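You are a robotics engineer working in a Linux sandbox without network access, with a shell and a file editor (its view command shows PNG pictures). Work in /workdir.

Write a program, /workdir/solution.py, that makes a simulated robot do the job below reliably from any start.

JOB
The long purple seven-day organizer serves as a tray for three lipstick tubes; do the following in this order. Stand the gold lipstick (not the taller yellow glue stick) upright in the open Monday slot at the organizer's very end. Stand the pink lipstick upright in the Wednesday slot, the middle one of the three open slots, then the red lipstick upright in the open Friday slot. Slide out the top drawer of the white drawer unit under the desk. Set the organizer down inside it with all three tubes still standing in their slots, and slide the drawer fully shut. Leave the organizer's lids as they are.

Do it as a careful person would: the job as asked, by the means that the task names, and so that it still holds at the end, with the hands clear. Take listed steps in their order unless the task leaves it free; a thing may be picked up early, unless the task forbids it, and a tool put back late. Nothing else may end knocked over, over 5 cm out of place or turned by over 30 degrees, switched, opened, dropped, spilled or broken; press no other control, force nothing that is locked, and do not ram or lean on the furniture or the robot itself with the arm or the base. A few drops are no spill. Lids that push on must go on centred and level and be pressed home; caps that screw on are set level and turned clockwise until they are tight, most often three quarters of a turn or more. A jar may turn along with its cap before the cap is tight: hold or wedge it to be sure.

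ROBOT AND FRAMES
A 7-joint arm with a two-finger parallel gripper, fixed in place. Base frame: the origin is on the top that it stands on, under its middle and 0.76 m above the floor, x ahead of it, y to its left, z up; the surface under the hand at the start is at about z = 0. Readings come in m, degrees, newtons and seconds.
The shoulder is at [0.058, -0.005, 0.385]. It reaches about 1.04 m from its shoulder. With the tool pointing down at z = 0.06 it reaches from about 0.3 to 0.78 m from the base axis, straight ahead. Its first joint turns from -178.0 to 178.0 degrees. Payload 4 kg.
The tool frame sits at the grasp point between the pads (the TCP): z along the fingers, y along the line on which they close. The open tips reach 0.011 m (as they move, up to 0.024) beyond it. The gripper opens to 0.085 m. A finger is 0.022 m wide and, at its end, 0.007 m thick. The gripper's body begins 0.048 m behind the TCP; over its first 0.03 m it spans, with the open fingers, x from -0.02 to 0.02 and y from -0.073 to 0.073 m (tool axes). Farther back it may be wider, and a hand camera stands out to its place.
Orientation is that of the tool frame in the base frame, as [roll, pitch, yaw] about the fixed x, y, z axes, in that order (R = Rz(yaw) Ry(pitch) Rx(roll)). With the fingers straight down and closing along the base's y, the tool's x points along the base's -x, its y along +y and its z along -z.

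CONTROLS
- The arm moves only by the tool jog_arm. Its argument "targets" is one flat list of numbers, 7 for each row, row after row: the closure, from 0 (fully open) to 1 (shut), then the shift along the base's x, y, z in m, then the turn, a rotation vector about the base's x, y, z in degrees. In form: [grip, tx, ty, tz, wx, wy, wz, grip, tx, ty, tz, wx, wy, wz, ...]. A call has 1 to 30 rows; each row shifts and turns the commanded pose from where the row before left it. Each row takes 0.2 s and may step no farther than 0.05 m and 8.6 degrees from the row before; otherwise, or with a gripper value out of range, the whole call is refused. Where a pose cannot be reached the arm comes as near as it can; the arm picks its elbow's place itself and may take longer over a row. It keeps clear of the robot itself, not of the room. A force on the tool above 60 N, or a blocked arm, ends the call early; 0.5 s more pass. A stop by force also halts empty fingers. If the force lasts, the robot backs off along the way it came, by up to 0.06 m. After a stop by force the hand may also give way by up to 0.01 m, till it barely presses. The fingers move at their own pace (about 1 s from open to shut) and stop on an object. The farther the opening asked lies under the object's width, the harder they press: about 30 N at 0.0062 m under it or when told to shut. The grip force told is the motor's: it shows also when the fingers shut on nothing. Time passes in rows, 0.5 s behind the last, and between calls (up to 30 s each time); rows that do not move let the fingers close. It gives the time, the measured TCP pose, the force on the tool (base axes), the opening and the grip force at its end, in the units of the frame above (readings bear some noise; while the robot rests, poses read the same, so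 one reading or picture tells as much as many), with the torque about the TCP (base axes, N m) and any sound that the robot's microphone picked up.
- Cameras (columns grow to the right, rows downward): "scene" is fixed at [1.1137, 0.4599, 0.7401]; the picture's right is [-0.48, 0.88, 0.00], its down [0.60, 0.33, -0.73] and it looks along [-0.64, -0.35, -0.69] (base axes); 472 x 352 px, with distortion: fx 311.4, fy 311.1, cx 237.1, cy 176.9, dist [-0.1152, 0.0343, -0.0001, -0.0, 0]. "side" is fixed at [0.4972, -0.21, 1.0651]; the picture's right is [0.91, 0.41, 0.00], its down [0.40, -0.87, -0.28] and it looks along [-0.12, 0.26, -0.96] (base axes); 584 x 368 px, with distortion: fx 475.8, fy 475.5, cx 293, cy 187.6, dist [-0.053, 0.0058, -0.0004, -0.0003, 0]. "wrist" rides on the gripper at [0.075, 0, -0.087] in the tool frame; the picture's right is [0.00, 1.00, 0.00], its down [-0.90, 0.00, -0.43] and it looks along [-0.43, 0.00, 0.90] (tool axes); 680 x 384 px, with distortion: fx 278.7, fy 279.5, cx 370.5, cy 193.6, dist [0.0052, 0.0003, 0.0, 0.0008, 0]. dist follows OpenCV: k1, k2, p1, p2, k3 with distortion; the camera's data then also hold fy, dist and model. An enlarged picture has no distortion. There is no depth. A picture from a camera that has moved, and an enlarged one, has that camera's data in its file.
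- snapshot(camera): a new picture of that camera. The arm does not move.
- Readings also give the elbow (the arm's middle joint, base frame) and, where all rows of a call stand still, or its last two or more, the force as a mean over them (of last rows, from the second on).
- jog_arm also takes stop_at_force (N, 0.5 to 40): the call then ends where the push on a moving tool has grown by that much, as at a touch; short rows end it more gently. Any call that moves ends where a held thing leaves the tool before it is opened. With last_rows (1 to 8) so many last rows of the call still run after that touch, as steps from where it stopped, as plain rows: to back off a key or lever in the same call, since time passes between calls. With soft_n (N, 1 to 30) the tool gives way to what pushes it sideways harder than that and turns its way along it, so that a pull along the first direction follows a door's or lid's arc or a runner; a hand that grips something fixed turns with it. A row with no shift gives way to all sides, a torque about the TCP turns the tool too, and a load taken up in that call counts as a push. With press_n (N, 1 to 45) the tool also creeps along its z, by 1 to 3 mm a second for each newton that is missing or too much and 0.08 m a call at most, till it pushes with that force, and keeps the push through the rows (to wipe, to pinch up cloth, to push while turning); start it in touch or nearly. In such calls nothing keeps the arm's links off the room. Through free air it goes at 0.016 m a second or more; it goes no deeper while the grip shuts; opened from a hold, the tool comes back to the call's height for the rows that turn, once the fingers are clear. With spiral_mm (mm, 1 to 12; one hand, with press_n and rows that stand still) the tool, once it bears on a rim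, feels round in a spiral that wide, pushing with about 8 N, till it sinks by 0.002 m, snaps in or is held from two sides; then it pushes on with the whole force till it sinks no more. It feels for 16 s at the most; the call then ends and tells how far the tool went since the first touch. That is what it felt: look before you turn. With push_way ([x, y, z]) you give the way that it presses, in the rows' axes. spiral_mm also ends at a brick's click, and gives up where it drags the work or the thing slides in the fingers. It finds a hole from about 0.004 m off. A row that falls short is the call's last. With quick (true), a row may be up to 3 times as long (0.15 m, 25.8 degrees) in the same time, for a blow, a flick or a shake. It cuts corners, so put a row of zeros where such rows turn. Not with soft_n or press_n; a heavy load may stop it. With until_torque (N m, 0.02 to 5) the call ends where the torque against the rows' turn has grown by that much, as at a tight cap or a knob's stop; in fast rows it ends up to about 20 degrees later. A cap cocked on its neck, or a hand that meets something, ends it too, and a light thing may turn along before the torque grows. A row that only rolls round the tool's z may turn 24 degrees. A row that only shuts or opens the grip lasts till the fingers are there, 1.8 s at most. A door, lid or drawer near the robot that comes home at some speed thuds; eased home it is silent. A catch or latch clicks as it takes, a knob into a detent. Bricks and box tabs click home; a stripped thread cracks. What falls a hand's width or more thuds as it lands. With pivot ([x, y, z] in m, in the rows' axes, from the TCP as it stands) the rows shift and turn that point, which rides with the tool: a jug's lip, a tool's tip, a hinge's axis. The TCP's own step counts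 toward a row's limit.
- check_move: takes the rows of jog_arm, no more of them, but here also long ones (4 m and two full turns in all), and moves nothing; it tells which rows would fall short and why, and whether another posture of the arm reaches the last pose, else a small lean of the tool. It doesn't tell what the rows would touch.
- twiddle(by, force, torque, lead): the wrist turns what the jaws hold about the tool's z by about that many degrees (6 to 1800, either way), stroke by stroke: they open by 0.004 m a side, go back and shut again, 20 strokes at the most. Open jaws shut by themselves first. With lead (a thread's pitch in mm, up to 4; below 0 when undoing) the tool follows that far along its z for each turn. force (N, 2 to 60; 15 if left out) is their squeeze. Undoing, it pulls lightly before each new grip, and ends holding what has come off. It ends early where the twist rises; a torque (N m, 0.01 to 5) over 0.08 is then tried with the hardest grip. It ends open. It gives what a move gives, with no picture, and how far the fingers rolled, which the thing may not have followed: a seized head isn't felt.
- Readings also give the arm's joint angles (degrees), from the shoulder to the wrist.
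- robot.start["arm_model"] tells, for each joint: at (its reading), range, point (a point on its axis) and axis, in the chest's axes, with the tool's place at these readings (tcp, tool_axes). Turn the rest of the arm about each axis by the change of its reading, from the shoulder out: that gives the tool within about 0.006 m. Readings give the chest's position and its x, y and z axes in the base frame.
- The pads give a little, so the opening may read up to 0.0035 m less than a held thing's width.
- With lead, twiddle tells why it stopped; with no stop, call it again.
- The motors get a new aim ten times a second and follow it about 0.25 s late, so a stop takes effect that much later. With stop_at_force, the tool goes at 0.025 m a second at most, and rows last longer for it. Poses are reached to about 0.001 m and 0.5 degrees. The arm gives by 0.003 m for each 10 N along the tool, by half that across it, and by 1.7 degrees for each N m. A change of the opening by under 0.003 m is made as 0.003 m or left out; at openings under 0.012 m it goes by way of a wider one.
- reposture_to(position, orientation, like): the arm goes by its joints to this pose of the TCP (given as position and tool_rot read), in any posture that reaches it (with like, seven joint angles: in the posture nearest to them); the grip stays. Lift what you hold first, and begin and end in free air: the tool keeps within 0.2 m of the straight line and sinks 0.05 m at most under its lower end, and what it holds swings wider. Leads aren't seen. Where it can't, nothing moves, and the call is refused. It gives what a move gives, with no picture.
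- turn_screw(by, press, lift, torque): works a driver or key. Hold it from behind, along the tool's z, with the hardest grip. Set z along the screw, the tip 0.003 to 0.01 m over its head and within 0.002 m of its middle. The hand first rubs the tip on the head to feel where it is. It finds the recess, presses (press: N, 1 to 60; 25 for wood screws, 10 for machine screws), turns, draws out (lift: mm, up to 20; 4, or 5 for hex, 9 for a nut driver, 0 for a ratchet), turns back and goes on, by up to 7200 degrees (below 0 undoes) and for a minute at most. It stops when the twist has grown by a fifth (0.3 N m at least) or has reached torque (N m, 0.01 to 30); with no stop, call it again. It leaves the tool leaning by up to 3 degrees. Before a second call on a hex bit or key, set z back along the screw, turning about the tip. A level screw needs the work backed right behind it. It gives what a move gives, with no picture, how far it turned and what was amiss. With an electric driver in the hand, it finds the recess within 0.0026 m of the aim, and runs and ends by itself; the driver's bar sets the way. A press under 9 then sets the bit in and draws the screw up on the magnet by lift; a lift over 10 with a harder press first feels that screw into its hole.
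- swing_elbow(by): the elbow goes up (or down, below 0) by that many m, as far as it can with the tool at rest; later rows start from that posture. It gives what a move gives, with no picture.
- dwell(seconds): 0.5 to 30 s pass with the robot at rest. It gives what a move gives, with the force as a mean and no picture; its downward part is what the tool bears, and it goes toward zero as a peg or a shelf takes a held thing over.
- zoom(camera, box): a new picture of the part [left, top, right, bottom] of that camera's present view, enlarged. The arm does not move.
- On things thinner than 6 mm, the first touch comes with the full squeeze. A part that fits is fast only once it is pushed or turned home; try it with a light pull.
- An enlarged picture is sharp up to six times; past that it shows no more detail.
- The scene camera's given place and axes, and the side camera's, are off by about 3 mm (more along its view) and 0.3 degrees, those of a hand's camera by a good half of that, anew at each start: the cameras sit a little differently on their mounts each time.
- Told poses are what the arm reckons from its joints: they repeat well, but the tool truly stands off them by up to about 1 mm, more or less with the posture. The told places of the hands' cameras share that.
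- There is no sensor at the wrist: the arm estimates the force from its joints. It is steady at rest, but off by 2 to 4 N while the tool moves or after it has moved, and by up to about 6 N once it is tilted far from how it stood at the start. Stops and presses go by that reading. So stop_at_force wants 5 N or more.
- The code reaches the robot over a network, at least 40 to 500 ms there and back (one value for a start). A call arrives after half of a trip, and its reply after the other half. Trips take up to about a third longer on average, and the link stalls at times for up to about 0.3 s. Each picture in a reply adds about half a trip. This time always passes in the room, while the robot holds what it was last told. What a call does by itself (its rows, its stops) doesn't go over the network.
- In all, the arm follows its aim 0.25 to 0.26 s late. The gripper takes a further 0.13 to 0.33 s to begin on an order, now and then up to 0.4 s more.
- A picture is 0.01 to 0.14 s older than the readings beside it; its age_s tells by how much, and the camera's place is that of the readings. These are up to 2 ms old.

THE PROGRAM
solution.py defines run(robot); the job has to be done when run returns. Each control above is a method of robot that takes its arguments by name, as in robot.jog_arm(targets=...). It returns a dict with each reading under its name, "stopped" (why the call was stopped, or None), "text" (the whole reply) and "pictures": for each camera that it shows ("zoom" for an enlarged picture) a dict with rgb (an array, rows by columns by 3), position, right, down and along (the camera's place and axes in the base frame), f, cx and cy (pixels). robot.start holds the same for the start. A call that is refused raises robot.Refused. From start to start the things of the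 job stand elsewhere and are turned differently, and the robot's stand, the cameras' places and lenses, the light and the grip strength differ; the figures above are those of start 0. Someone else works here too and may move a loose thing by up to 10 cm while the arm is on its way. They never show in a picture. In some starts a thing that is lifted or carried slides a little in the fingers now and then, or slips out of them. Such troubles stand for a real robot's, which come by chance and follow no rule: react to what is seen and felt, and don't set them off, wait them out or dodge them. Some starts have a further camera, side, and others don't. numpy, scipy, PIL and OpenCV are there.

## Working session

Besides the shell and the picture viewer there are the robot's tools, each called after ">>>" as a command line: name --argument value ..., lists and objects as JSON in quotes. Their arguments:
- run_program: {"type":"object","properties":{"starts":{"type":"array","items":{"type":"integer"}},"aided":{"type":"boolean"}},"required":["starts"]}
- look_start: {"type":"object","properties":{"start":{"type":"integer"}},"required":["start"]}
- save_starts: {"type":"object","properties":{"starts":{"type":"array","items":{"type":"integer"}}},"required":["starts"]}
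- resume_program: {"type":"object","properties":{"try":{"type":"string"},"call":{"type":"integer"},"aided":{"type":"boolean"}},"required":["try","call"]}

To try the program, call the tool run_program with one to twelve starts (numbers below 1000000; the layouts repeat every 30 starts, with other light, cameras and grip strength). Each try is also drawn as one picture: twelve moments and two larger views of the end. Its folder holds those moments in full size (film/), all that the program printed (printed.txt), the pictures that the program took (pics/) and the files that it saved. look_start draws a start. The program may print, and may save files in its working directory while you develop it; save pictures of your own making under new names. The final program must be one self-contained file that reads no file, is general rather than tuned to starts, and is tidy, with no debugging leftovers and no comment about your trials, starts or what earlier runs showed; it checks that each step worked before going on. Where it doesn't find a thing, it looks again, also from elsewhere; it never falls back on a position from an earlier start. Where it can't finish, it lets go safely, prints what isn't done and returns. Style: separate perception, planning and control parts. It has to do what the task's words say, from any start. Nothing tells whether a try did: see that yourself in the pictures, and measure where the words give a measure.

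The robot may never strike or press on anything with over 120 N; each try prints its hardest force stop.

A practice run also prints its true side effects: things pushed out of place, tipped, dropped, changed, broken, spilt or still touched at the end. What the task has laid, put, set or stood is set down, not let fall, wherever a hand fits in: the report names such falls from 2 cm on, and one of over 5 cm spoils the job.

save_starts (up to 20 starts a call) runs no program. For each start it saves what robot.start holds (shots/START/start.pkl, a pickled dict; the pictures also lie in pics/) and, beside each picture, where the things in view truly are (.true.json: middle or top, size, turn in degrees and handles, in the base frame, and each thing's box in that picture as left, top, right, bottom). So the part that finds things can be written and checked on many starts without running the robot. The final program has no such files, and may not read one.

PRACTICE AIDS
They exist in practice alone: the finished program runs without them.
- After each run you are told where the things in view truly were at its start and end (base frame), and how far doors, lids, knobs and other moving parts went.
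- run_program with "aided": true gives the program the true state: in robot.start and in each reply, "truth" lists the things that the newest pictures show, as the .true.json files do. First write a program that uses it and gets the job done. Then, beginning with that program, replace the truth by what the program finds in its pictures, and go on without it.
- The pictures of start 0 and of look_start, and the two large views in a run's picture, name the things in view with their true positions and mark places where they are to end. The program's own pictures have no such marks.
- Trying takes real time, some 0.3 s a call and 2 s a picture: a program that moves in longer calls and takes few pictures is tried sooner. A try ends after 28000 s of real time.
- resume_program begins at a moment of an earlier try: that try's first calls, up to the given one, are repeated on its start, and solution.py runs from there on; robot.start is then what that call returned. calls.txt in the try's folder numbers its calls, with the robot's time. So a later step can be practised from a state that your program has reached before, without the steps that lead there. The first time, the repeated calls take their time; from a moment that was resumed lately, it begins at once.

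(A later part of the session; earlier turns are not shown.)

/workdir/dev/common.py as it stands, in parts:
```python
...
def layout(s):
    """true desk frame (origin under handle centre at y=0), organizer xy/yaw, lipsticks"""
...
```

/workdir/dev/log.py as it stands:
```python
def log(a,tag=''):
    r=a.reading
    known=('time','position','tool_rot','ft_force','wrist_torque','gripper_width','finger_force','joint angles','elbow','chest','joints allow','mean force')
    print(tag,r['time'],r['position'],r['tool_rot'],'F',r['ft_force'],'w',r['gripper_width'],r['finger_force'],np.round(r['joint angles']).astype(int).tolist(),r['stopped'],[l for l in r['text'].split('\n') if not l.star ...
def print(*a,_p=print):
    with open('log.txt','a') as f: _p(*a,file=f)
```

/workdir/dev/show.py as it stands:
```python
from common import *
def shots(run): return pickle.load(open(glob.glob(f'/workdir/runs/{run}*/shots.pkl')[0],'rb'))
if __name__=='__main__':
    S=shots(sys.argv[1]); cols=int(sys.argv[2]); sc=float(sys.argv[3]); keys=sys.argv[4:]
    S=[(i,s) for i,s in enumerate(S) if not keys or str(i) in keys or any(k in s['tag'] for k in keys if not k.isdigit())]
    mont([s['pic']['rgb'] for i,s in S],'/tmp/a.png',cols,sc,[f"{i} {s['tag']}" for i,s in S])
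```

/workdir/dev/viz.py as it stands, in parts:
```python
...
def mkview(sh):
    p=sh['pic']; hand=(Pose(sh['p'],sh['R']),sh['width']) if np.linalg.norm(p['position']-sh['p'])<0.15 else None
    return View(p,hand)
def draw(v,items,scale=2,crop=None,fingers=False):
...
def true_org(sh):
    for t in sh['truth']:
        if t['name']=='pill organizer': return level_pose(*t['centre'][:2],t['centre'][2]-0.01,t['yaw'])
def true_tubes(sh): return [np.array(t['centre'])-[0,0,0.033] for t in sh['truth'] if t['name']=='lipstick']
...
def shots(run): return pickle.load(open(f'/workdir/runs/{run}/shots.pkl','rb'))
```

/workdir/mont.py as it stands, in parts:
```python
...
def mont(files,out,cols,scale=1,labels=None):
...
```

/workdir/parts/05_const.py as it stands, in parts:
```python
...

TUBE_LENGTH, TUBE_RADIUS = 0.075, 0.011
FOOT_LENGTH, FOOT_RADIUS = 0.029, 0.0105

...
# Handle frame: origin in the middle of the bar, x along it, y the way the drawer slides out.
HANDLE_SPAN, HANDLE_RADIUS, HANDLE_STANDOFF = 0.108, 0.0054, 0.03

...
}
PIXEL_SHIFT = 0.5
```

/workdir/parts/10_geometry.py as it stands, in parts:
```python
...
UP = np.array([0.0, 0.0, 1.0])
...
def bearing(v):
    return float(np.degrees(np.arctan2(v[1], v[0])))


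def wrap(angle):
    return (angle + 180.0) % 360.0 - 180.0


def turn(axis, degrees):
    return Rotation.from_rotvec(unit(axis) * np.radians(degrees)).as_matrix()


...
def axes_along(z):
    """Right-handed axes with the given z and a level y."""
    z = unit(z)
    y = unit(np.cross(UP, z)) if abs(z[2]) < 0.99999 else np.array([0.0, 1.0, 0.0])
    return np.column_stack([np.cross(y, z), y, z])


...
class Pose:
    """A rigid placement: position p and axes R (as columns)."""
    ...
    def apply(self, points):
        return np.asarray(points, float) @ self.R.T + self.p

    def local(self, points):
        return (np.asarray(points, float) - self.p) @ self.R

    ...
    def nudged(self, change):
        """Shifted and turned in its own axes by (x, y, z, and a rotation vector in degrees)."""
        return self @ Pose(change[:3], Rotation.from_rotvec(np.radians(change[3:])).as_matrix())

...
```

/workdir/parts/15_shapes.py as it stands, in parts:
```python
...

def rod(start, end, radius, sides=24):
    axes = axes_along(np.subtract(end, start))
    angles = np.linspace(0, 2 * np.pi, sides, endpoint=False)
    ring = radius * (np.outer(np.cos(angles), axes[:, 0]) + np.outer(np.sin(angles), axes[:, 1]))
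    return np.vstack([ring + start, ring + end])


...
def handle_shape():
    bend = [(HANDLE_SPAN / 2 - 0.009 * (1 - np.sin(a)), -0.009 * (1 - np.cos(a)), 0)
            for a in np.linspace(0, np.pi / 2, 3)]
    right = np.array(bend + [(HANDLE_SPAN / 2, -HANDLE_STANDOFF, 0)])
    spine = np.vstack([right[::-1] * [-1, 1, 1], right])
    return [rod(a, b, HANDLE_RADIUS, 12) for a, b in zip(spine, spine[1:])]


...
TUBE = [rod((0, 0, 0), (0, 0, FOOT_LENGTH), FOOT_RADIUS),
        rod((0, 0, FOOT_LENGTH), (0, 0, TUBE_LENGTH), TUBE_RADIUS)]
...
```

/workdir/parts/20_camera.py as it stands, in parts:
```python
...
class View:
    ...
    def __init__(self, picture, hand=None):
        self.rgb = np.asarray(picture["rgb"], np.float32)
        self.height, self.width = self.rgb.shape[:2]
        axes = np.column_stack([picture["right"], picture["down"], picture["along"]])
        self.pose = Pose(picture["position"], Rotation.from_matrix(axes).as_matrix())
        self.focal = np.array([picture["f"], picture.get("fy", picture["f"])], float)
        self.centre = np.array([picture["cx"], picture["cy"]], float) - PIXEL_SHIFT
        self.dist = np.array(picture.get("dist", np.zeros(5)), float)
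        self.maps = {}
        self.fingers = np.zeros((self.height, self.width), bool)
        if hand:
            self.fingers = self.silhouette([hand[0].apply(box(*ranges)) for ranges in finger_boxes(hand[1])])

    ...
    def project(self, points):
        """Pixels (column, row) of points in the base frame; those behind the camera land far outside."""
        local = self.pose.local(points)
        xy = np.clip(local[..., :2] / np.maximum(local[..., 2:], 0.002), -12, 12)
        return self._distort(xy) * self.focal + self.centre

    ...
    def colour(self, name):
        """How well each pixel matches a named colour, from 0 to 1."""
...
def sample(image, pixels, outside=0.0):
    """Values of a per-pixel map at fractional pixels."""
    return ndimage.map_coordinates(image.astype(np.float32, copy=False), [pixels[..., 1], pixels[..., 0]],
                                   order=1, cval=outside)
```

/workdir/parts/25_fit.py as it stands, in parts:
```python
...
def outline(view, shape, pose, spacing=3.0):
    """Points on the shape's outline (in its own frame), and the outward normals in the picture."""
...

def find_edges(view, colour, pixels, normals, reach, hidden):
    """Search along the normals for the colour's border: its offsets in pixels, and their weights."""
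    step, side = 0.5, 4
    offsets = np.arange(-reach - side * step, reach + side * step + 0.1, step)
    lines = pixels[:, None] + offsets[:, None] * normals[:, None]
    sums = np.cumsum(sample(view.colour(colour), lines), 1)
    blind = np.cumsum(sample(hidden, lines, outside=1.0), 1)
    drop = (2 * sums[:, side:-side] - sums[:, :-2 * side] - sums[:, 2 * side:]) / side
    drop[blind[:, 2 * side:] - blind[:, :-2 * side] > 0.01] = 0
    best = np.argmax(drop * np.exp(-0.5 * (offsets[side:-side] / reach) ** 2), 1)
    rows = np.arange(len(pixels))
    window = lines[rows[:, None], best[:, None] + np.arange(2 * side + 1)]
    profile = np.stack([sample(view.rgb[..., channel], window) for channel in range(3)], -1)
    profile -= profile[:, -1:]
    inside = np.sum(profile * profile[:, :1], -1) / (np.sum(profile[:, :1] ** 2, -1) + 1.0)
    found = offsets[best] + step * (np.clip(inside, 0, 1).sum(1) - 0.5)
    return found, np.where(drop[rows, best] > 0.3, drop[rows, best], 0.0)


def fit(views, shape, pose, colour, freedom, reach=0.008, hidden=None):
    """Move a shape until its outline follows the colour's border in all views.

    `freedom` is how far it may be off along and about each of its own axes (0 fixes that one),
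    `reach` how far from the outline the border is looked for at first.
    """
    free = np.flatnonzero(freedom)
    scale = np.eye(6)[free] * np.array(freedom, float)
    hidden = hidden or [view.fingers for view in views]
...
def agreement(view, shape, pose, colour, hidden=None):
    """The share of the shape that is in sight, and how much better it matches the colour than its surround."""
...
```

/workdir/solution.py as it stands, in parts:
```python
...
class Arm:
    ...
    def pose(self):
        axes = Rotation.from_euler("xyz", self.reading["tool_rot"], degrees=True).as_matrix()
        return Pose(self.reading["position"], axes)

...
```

View /tmp/a.png

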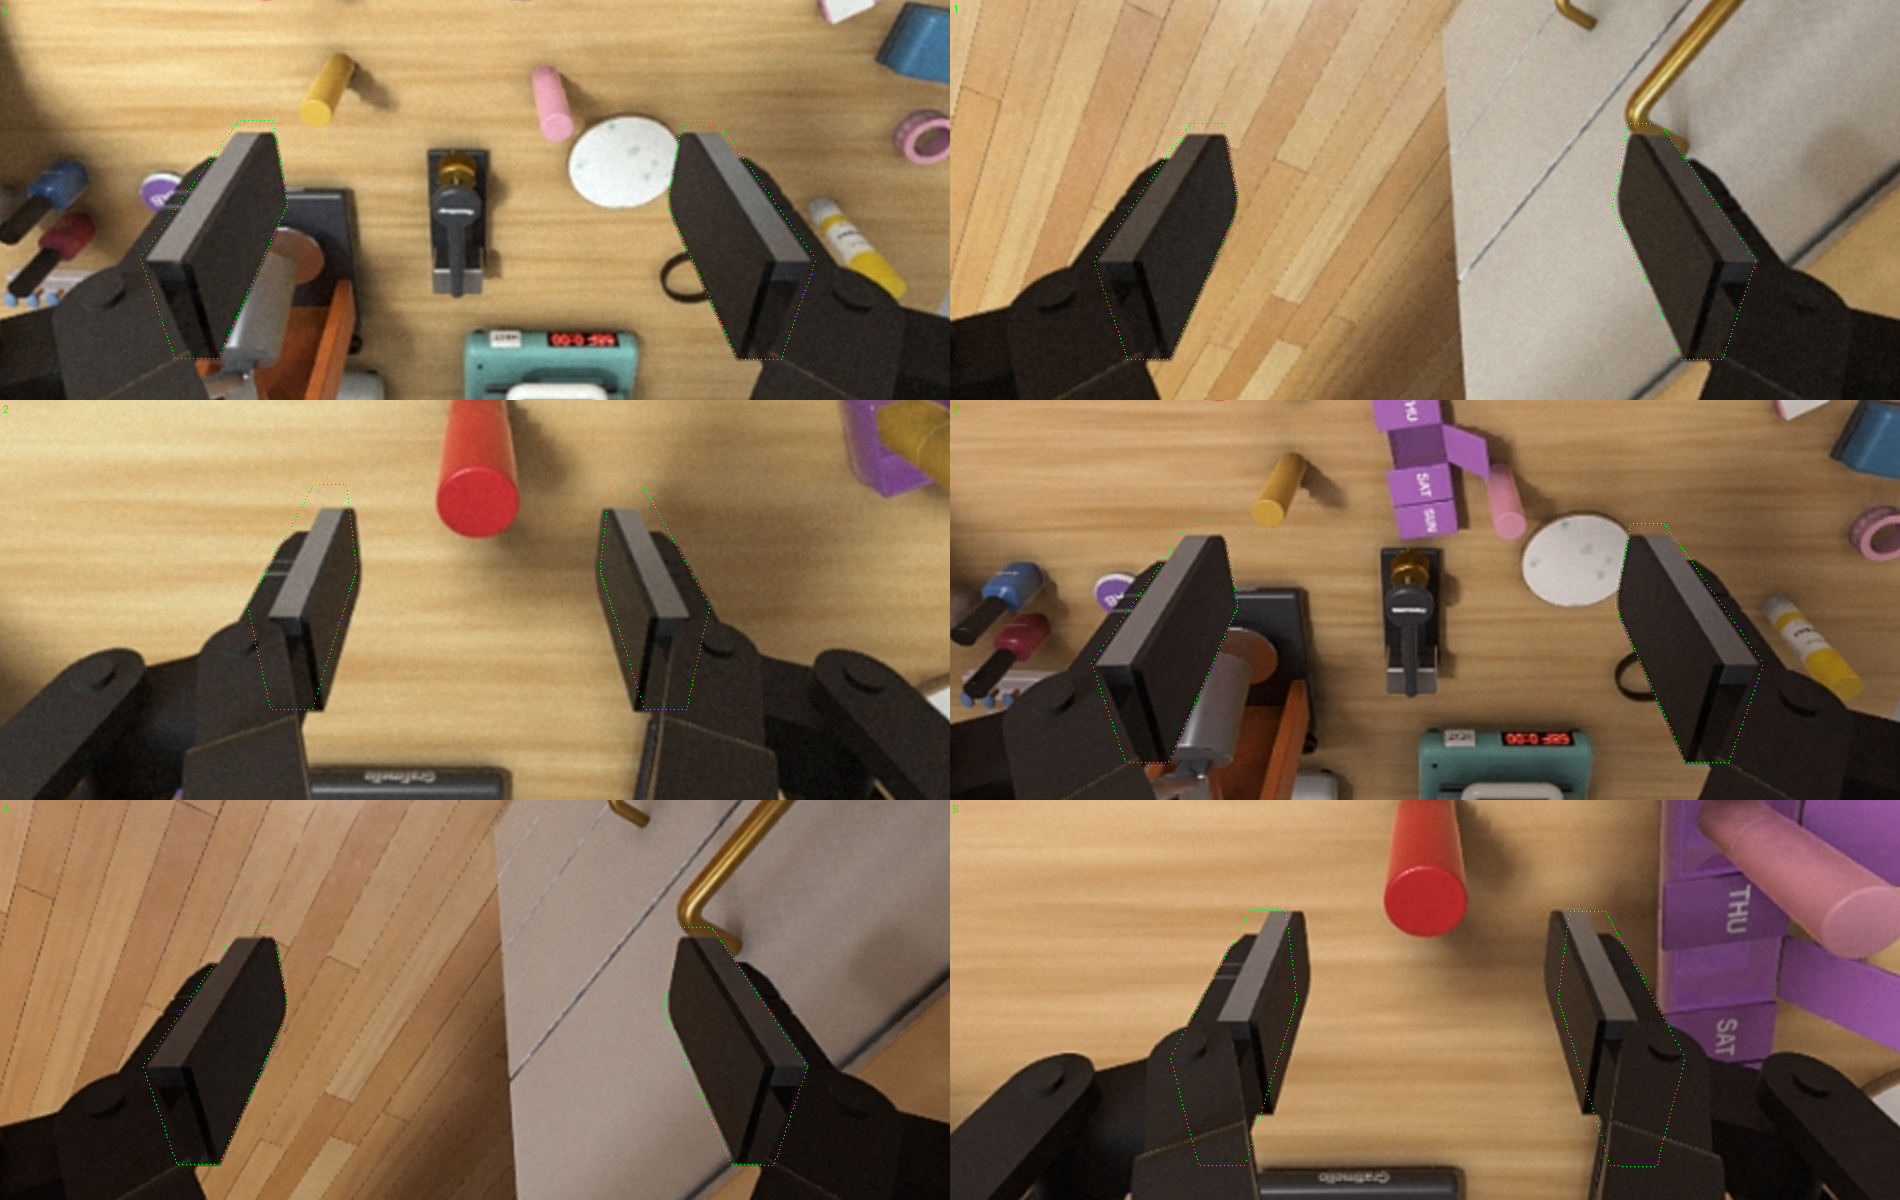

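```bash
cd /workdir/dev; cat >> viz.py <<'P'
OFF={'007_start1':[-1,.7,3.6],'007_start21':[-3.3,-.7,.7],'007_start4':[-1.2,-2.2,-.7],'008_start0':[1,-.4,1.7],'008_start15':[0,-.1,3.1],'008_start17':[.6,-.1,0],'008_start2':[-2.1,2.2,1.8],'008_start22':[.2,.1,.1],'008_start24':[.2,-.9,2.3],'008_start3':[.7,.7,-2.5],'008_start8':[-1.2,-1,.6]}
def calview(run,sh):
    p=dict(sh['pic'])
    if np.linalg.norm(p['position']-sh['p'])<0.15: p['position']=p['position']-sh['R']@np.array(OFF.get(run,[0,0,0]))*1e-3
    return mkview(dict(sh,pic=p))
def cost(views,shape,pose,col):
    c=[]
    for v in views:
        P,N=outline(v,shape,pose); o,w=find_edges(v,col,v.project(pose.apply(P)),N,3,v.fingers)
        c+=list(np.minimum(np.abs(o[w>0]),2.5)**2)
    return np.mean(c) if c else 0
P
cat > t2.py <<'P'
from viz import *
def hshape(span,rad,stand,bend):
    b=[(span/2-bend*(1-np.sin(a)),-bend*(1-np.cos(a)),0) for a in np.linspace(0,np.pi/2,4)]
    right=np.array(b+[(span/2,-stand,0)]); sp=np.vstack([right[::-1]*[-1,1,1],right])
    return [rod(a,b,rad,12) for a,b in zip(sp,sp[1:])]
D=[]
for run in ('008_start0','008_start2','008_start8','008_start17','008_start22','008_start24','008_start3','008_start15'):
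    S=shots(run); Y=layout(int(run.split('start')[1]))
    D.append(([calview(run,S[i]) for i in (26,27,28)],Pose(Y['handle']+0.004*Y['out'],turn(UP,bearing(Y['along'])))))
for x in ([0.12,0.005,0.033,0.011],[0.124,0.005,0.033,0.011],[0.128,0.005,0.033,0.011],[0.124,0.005,0.031,0.012],[0.124,0.0053,0.033,0.012]):
    poses=[fit(V,hshape(*x),T,'brass',(0.01,0.01,0.01,0,0,2)) for V,T in D]
    A=np.array([np.r_[T.local(F.p)*1e3,wrap(F.yaw-T.yaw),cost(V,hshape(*x),F,'brass')] for (V,T),F in zip(D,poses)]); print(x,A.mean(0).round(2),A.std(0).round(2))
def tshape(r1,r2,L,ch): 
    return [np.vstack([rod((0,0,0),(0,0,0.029),r1-ch),rod((0,0,ch),(0,0,0.029),r1)]),np.vstack([rod((0,0,0.029),(0,0,L-ch),r2),rod((0,0,0.029),(0,0,L),r2-ch)])]
D=[]
for run in OFF:
    S=shots(run); Y=layout(int(run.split('start')[1]))
    for sh in S[:26]:
        if sh['tag'].endswith(('hover','around','high')):
            n=sh['tag'].split()[0]; D.append(([calview(run,sh)],Pose(Y['tubes'][n],turn(UP,bearing(sh['R'][:,0]))),n))
for x in ([0.0105,0.011,0.075,0],[0.0105,0.011,0.075,0.001],[0.0105,0.011,0.075,0.0015],[0.0102,0.0107,0.075,0.001],[0.0103,0.0108,0.074,0.001],[0.0105,0.011,0.074,0.001]):
    sh=tshape(*x); poses=[fit(V,sh,T,n,(0.01,0.01,0.01,0,0,0)) for V,T,n in D]
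    A=np.array([np.r_[T.local(F.p)*1e3,cost(V,sh,F,n)] for (V,T,n),F in zip(D,poses)]); print(x,np.median(A,0).round(2),(np.percentile(A,84,0)-np.percentile(A,16,0)).round(2)/2)
P
python3 t2.py
```

```text
[0.12, 0.005, 0.033, 0.011] [-0.58  0.43  0.46 -0.07  0.55] [0.87 1.73 2.74 0.23 0.16]
[0.124, 0.005, 0.033, 0.011] [-0.76  0.1   0.1  -0.05  0.86] [2.07 2.28 3.51 0.2  0.14]
[0.128, 0.005, 0.033, 0.011] [ 0.31  0.34  0.37 -0.06  0.58] [3.44 2.13 3.28 0.21 0.12]
[0.124, 0.005, 0.031, 0.012] [-0.78  0.17  0.16 -0.05  0.89] [1.99 2.24 3.48 0.22 0.09]
[0.124, 0.0053, 0.033, 0.012] [-0.89 -0.21 -0.29 -0.01  0.89] [1.76 2.17 3.32 0.21 0.14]
[0.0105, 0.011, 0.075, 0] [-1.49 -0.18 -3.42  0.36] [1.605 0.605 3.16  0.385]
[0.0105, 0.011, 0.075, 0.001] [-1.02 -0.17 -1.66  0.34] [1.91  0.625 3.365 0.45 ]
[0.0105, 0.011, 0.075, 0.0015] [-0.69 -0.18 -1.09  0.38] [2.06  0.615 3.35  0.465]
[0.0102, 0.0107, 0.075, 0.001] [ 0.58 -0.18  0.76  0.36] [1.58  0.605 2.42  0.36 ]
[0.0103, 0.0108, 0.074, 0.001] [ 0.45 -0.18  1.43  0.38] [1.795 0.61  2.76  0.45 ]
[0.0105, 0.011, 0.074, 0.001] [-0.66 -0.18 -0.62  0.38] [2.205 0.62  3.505 0.42 ]
```

```bash
cd /workdir/dev; cat > t2.py <<'P'
from viz import *
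def hshape(span,rad,stand,bend):
    b=[(span/2-bend*(1-np.sin(a)),-bend*(1-np.cos(a)),0) for a in np.linspace(0,np.pi/2,4)]
    right=np.array(b+[(span/2,-stand,0)]); sp=np.vstack([right[::-1]*[-1,1,1],right])
    return [rod(a,b,rad,12) for a,b in zip(sp,sp[1:])]
ims=[]
for run in ('008_start0','008_start17','008_start3'):
    S=shots(run); Y=layout(int(run.split('start')[1]))
    V=[calview(run,S[i]) for i in (26,27,28)]; T=Pose(Y['handle']+0.004*Y['out'],turn(UP,bearing(Y['along'])))
    sh=hshape(0.12,0.005,0.034,0.011); F=fit(V,sh,T,'brass',(0.01,0.01,0.01,0,0,2)); print(T.local(F.p))
    ims+=[draw(v,[(sh,F,(0,0,255)),(sh,T,(255,0,0))],3,(T.p,620,600)) for v in V]
mont(ims,'/tmp/a.png',3,1)
P
python3 t2.py; grep -hE "^(at|shut) " ../runs/008_start*/log.txt | cut -c1-120 | head -24
```

```text
[-0.0026 -0.0004  0.0019]
[-0.0007 -0.0012 -0.0025]
[ 0.0002 -0.0018 -0.0038]
at 78.1 [0.6332, 0.1436, -0.1341] [119.7, -34.3, 44.8] F [-1.0, 1.1, 1.3] w 0.03 0.1 [81, 123, 62, 79, -10, 12, -66] Non
shut 79.7 [0.6332, 0.1445, -0.1352] [119.9, -34.2, 44.9] F [-2.8, 3.6, 0.8] w 0.0108 29.7 [81, 123, 62, 79, -10, 12, -66
at 171.1 [0.6337, 0.2663, -0.1349] [119.8, -34.3, 44.7] F [-1.3, 0.6, 0.8] w 0.03 0.1 [81, 120, 68, 60, -14, 34, -61] No
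shut 172.7 [0.6336, 0.2668, -0.1353] [119.9, -34.2, 44.7] F [-1.7, 1.6, 1.3] w 0.0108 29.7 [81, 120, 68, 60, -14, 34, -6
at 78.2 [0.6832, 0.1439, -0.1352] [119.5, -34.0, 44.8] F [1.3, -1.1, 2.5] w 0.0307 0.1 [71, 120, 61, 71, 13, 15, -81] No
shut 79.8 [0.6831, 0.145, -0.136] [119.7, -34.0, 44.9] F [2.2, 0.3, 2.6] w 0.0107 20.5 [71, 120, 61, 71, 13, 15, -80] No
at 169.7 [0.6842, 0.2643, -0.1333] [119.8, -34.3, 44.9] F [-0.8, -1.6, 3.1] w 0.03 0.0 [70, 116, 61, 51, 8, 35, -71] Non
shut 171.3 [0.6842, 0.2652, -0.1344] [119.3, -34.2, 45.3] F [0.7, -0.3, 2.7] w 0.0107 20.1 [70, 117, 61, 50, 8, 36, -71]
at 91.5 [0.382, 0.5843, -0.1346] [119.4, -34.1, 89.8] F [-0.3, 1.3, -1.6] w 0.0304 0.1 [78, 104, -12, 60, 116, 68, -107]
shut 93.3 [0.3805, 0.5848, -0.1365] [119.8, -34.0, 89.9] F [0.4, 4.8, -0.9] w 0.0109 38.1 [78, 104, -12, 60, 116, 68, -1
at 198.5 [0.2955, 0.6727, -0.1337] [119.4, -33.9, 89.8] F [-0.7, 0.1, 0.6] w 0.0299 0.1 [90, 111, -14, 31, 100, 68, -85]
shut 200.3 [0.2944, 0.6735, -0.1348] [119.9, -33.9, 89.8] F [-0.5, 2.8, -0.3] w 0.0109 37.7 [89, 111, -14, 31, 100, 67, 
at 107.3 [0.6843, 0.1429, -0.135] [119.4, -34.3, 44.8] F [0.2, -0.5, -2.3] w 0.0304 0.0 [69, 117, 57, 70, 32, 17, -96] N
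shut 109.3 [0.6842, 0.1447, -0.1366] [119.8, -34.2, 44.7] F [1.0, 1.5, -1.8] w 0.0109 27.5 [69, 117, 57, 70, 32, 17, -95
at 220.8 [0.6838, 0.2695, -0.1342] [119.6, -34.3, 44.6] F [0.2, -0.4, -1.3] w 0.0301 0.0 [67, 113, 52, 49, 23, 38, -79] 
shut 222.7 [0.6835, 0.271, -0.135] [119.8, -34.3, 44.9] F [0.2, 2.0, -1.5] w 0.0109 27.6 [68, 113, 52, 49, 23, 37, -79] 
at 95.8 [0.7339, 0.143, -0.1343] [119.3, -34.4, 44.8] F [0.2, 0.6, -4.3] w 0.03 0.0 [64, 120, 66, 61, 7, 18, -73] None [
shut 97.4 [0.7336, 0.1455, -0.1363] [119.7, -34.3, 44.9] F [0.9, 2.6, -2.5] w 0.0108 35.1 [64, 120, 66, 61, 7, 18, -73] 
at 198.6 [0.7341, 0.2714, -0.1349] [119.6, -34.1, 44.8] F [0.8, 0.7, -3.9] w 0.03 0.1 [63, 126, 95, 36, -35, 46, -51] No
shut 200.3 [0.7337, 0.2729, -0.1359] [120.1, -34.5, 44.7] F [3.9, 2.3, -3.3] w 0.0108 35.1 [63, 126, 94, 36, -35, 45, -5
at 102.9 [0.6844, 0.1441, -0.1351] [119.7, -34.0, 44.7] F [2.5, -2.8, -2.5] w 0.03 0.1 [72, 121, 64, 71, 3, 15, -73] Non
shut 104.8 [0.684, 0.1458, -0.1353] [119.8, -34.0, 44.8] F [2.5, 0.8, -3.8] w 0.0109 36.2 [72, 121, 64, 71, 3, 15, -72] 
at 205.8 [0.6834, 0.2689, -0.1346] [120.0, -33.9, 44.6] F [1.1, -2.1, -1.9] w 0.03 0.1 [71, 118, 66, 50, -2, 36, -65] No
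shut 207.5 [0.6833, 0.2692, -0.1348] [120.0, -33.9, 44.6] F [2.8, -1.4, -2.0] w 0.0109 37.0 [71, 118, 66, 50, -2, 36, -6
```

View /tmp/a.png

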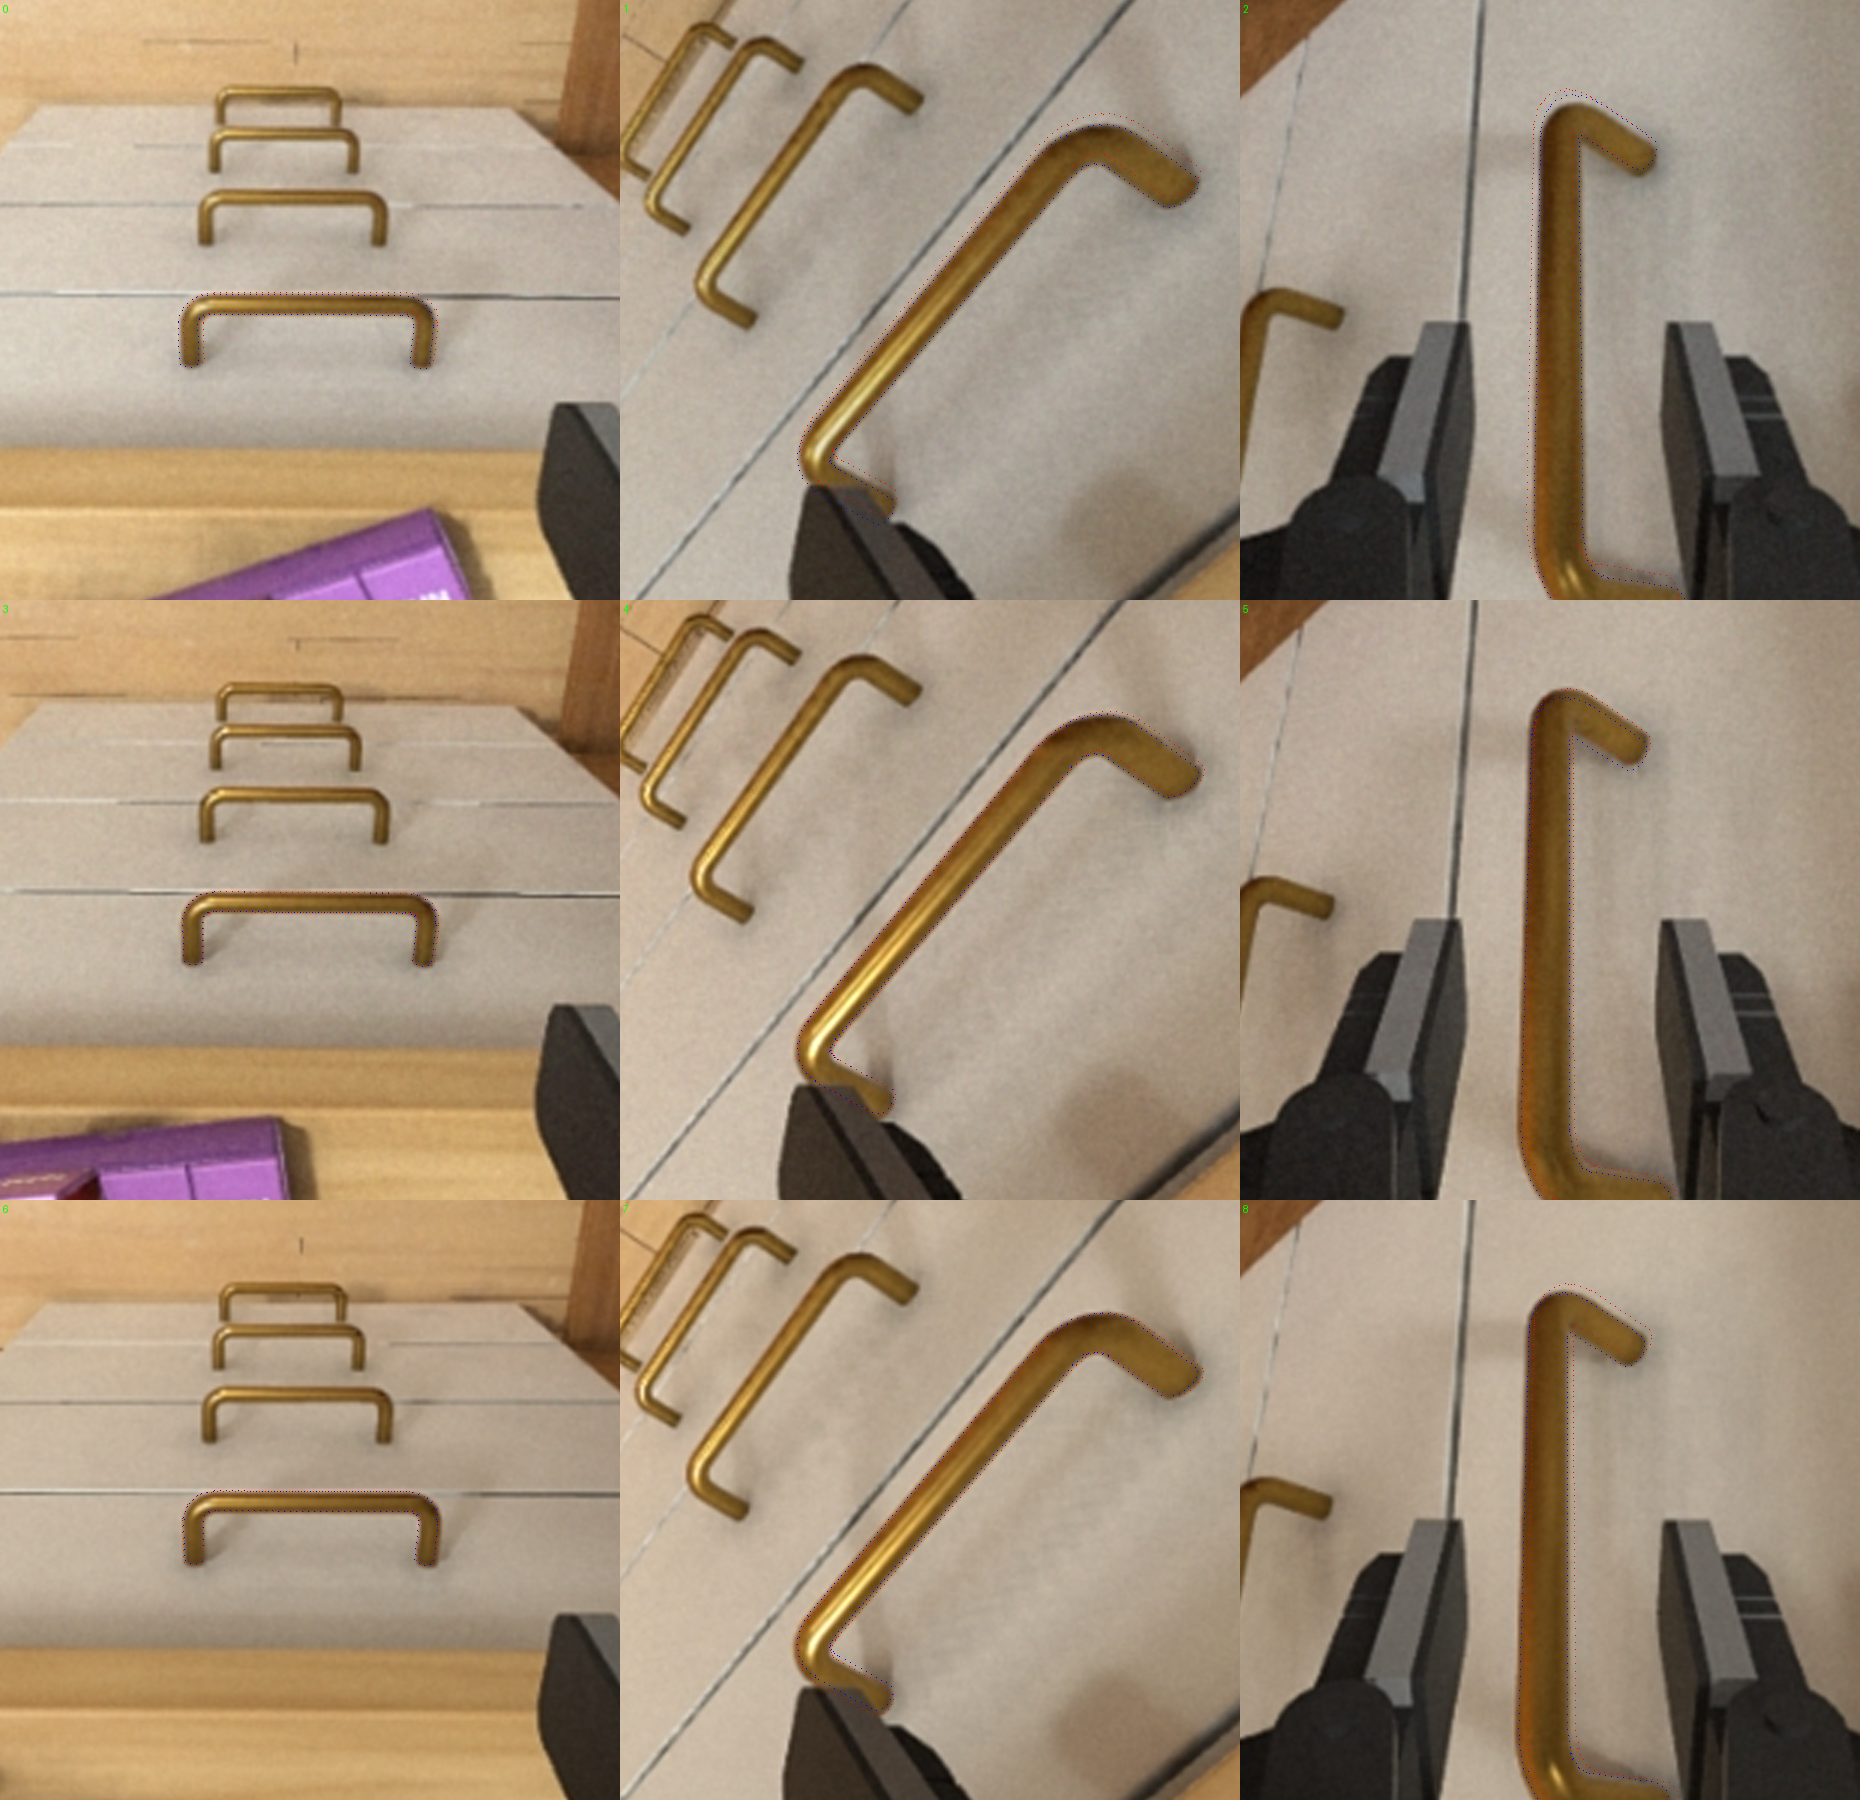

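```bash
cd /workdir; python3 - <<'P'
s=open('parts/05_const.py').read()
s=s.replace("HANDLE_SPAN, HANDLE_RADIUS, HANDLE_STANDOFF = 0.108, 0.0054, 0.03","HANDLE_SPAN, HANDLE_RADIUS, HANDLE_STANDOFF, HANDLE_BEND = 0.12, 0.005, 0.034, 0.011")
s=s.replace("0.075, 0.011","0.075, 0.0108").replace("0.029, 0.0105","0.029, 0.0103")
s=s.replace("PIXEL_SHIFT = 0.5\n","")
open('parts/05_const.py','w').write(s)
s=open('parts/20_camera.py').read().replace("- PIXEL_SHIFT","- 0.5"); open('parts/20_camera.py','w').write(s)
s=open('parts/15_shapes.py').read()
s=s.replace("0.009 * (1 - np.sin(a)), -0.009 * (1 - np.cos(a))","HANDLE_BEND * (1 - np.sin(a)), -HANDLE_BEND * (1 - np.cos(a))")
s=s.replace('''def rod(start, end, radius, sides=24):
    axes = axes_along(np.subtract(end, start))
    angles = np.linspace(0, 2 * np.pi, sides, endpoint=False)
    ring = radius * (np.outer(np.cos(angles), axes[:, 0]) + np.outer(np.sin(angles), axes[:, 1]))
    return np.vstack([ring + start, ring + end])
''','''def rod(start, end, radius, sides=24, bevel=0.001):
    axes = axes_along(np.subtract(end, start))
    angles = np.linspace(0, 2 * np.pi, sides, endpoint=False)
    ring = np.outer(np.cos(angles), axes[:, 0]) + np.outer(np.sin(angles), axes[:, 1])
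    inset = bevel * axes[:, 2]
    return np.vstack([(radius - bevel) * ring + start, radius * ring + start + inset,
                      (radius - bevel) * ring + end, radius * ring + end - inset])
''').replace("HANDLE_RADIUS, 12)","HANDLE_RADIUS, 12, 0.0)")
open('parts/15_shapes.py','w').write(s)
P
cd dev; cat > t5.py <<'P'
from viz import *
ims=[];lab=[];A=[]
for run in OFF:
    S=shots(run)
    for sh in S[:26]:
        tag=sh['tag']; n=tag.split()[0]; tool=Pose(sh['p'],sh['R'])
        if tag.endswith(('held','above','near')):
            v=calview(run,sh); t=min(true_tubes(sh),key=lambda t:np.linalg.norm(t-tool.p)); T=Pose(t+[0,0,0.05],turn(UP,tool.yaw)); shape=[p-[0,0,0.05] for p in TUBE]
            F=fit([v],shape,T,n,(0.0015,0.002,0.01,1,6,0),reach=0.005); e=T.local(F.apply([0,0,-0.05]))+[0,0,0.05]
            A.append(np.r_[e*1e3,F.tilt,agreement(v,shape,F,n)])
            if np.abs(e).max()>0.003 or F.tilt>3:
                print(run,tag,A[-1].round(1),[t['tilt'] for t in sh['truth'] if t['name']=='lipstick']); ims.append(draw(v,[(shape,F,(0,255,0))],2,(T.p,300,420))); lab.append(run+tag)
print(np.median(A,0),np.std(A,0),np.min(A,0))
mont(ims[:18],'/tmp/a.png',6,1,lab)
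P
python3 t5.py
```

```text
007_start1 gold above [-2.   3.9 -0.1  3.1  0.9  0.9] [0, 0, 0]
008_start22 gold above [-5.4  0.1  1.8  6.1  0.9  0.7] [1, 0, 0]
008_start22 gold near [-13.9   1.7   5.6  15.7   0.9   0.6] [0, 0, 0]
008_start8 gold near [-13.9   1.6   4.3  15.2   0.9   0.7] [0, 0, 0]
[-0.0507  0.1528 -0.3955  0.9346  0.9244  0.9617] [2.1363 0.7813 1.1366 2.1612 0.0133 0.0668] [-13.8857  -2.0148  -2.3353   0.1258   0.8781   0.6236]
```

View /tmp/a.png

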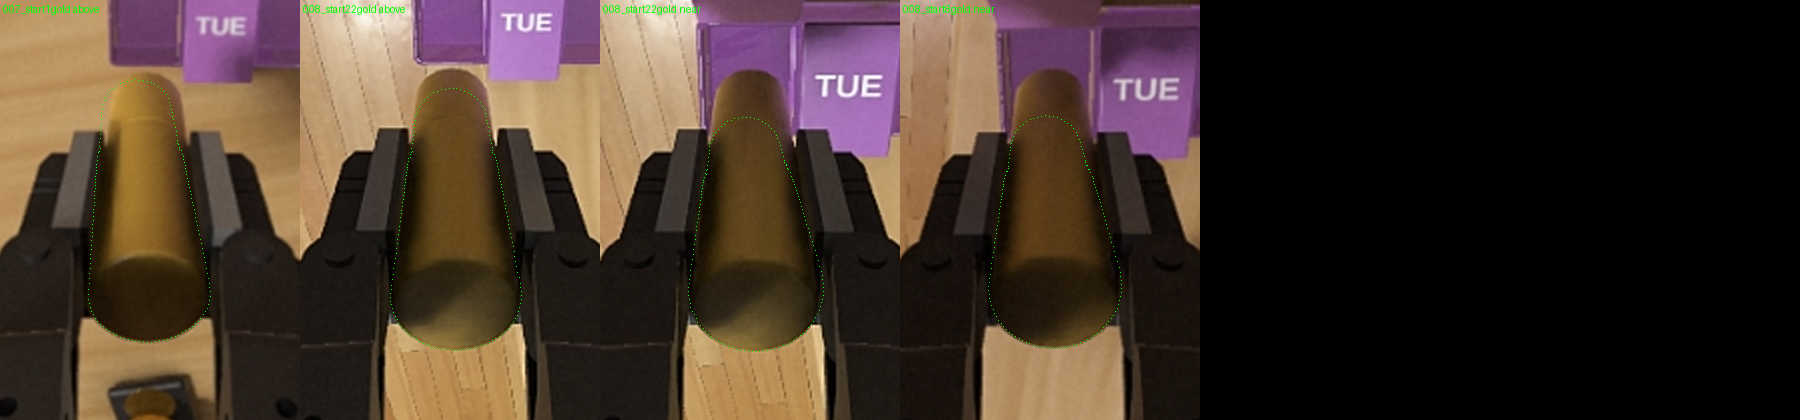

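```bash
cd /workdir; python3 - <<'P'
s=open('parts/25_fit.py').read()
a=s.index('def find_edges'); b=s.index('def fit(')
s=s[:a]+'''def find_edges(view, colour, pixels, normals, reach, hidden):
    """Search along the normals for an edge where the colour ends: offsets in pixels, and weights."""
    step, side = 0.5, 4
    offsets = np.arange(-reach - side * step, reach + side * step + 0.1, step)
    lines = pixels[:, None] + offsets[:, None] * normals[:, None]
    rgb = np.stack([sample(view.rgb[..., channel], lines) for channel in range(3)], -1)

    def either_side(values):
        sums = np.cumsum(values, 1) / side
        return sums[:, side:-side] - sums[:, :-2 * side], sums[:, 2 * side:] - sums[:, side:-side]

    inner, outer = either_side(sample(view.colour(colour), lines))
    contrast = np.linalg.norm(np.subtract(*either_side(np.log(rgb + 20))), axis=-1)
    strength = np.tanh(contrast / 0.3) * (1 - 0.9 * outer) * (0.4 + 0.6 * inner)
    strength[np.add(*either_side(sample(hidden, lines, outside=1.0))) > 0.01] = 0
    best = np.argmax(strength * np.exp(-0.5 * (offsets[side:-side] / reach) ** 2), 1)
    rows = np.arange(len(pixels))
    profile = rgb[rows[:, None], best[:, None] + np.arange(2 * side + 1)]
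    profile -= profile[:, -1:]
    covered = np.sum(profile * profile[:, :1], -1) / (np.sum(profile[:, :1] ** 2, -1) + 1.0)
    found = offsets[best] + step * (np.clip(covered, 0, 1).sum(1) - 0.5)
    return found, np.where(strength[rows, best] > 0.2, strength[rows, best], 0.0)


'''+s[b:]
open('parts/25_fit.py','w').write(s)
P
cd dev; python3 t5.py; cat > t3.py <<'P'
from viz import *
A=[];B=[]
for run in OFF:
    s=int(run.split('start')[1]); S=shots(run); Y=layout(s)
    for sh in S[:36]:
        tag=sh['tag']; n=tag.split()[0]; tool=Pose(sh['p'],sh['R'])
        if tag.endswith(('above','near','placed')) or tag.startswith('org'):
            v=calview(run,sh); O=true_org(sh); F=fit([v],TRAY,O.nudged([0.004,-0.003,0,0,0,2]),'purple',(0.01,0.01,0.005,0,0,5)); A.append(np.r_[tool.R.T@(F.p-O.p)*1e3,wrap(F.yaw-O.yaw),agreement(v,TRAY,F,'purple')])
            if np.abs(A[-1][:4]).max()>2: print(run,tag,A[-1].round(1))
        elif tag.endswith(('hover','high','around')) and n in SLOTS:
            v=calview(run,sh); t=Y['tubes'][n]; F=fit([v],TUBE,Pose(t+[0.003,-0.003,0]),n,(0.01,0.01,0.0,0,0,0)); B.append(np.r_[tool.R.T@(F.p-t)*1e3,agreement(v,TUBE,F,n)])
            if np.abs(B[-1][:3]).max()>2: print(run,tag,B[-1].round(1))
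for A in (A,B): print(np.median(A,0),np.std(A,0),np.min(A,0))
P
python3 t3.py
```

```text
[ 0.1681  0.1065 -0.2487  0.7574  0.9226  0.9604] [0.6342 0.5945 0.741  0.4641 0.011  0.0673] [-1.1409 -1.3427 -1.8203  0.1051  0.8948  0.6193]
008_start0 org high [-2.   0.4  1.2  0.   1.   0.8]
008_start0 org hover [-2.   0.1  0.4 -0.1  0.9  0.7]
[ 0.1142  0.0009 -0.1042  0.0215  0.9999  0.7649] [0.5295 0.4228 0.4306 0.39   0.0452 0.0744] [-2.025  -1.6735 -1.0754 -0.5111  0.8623  0.6083]
[0.1128 0.2789 0.0004 1.     0.9536] [0.6973 0.6144 0.0032 0.     0.029 ] [-0.9297 -1.4415 -0.0099  1.      0.8725]Traceback (most recent call last):
  File "/workdir/dev/t5.py", line 14, in <module>
    mont(ims[:18],'/tmp/a.png',6,1,lab)
    ~~~~^^^^^^^^^^^^^^^^^^^^^^^^^^^^^^^
  File "/workdir/mont.py", line 5, in mont
    w=int(max(i.width for i in ims)*scale);h=int(max(i.height for i in ims)*scale)
          ~~~^^^^^^^^^^^^^^^^^^^^^^
ValueError: max() iterable argument is empty
```

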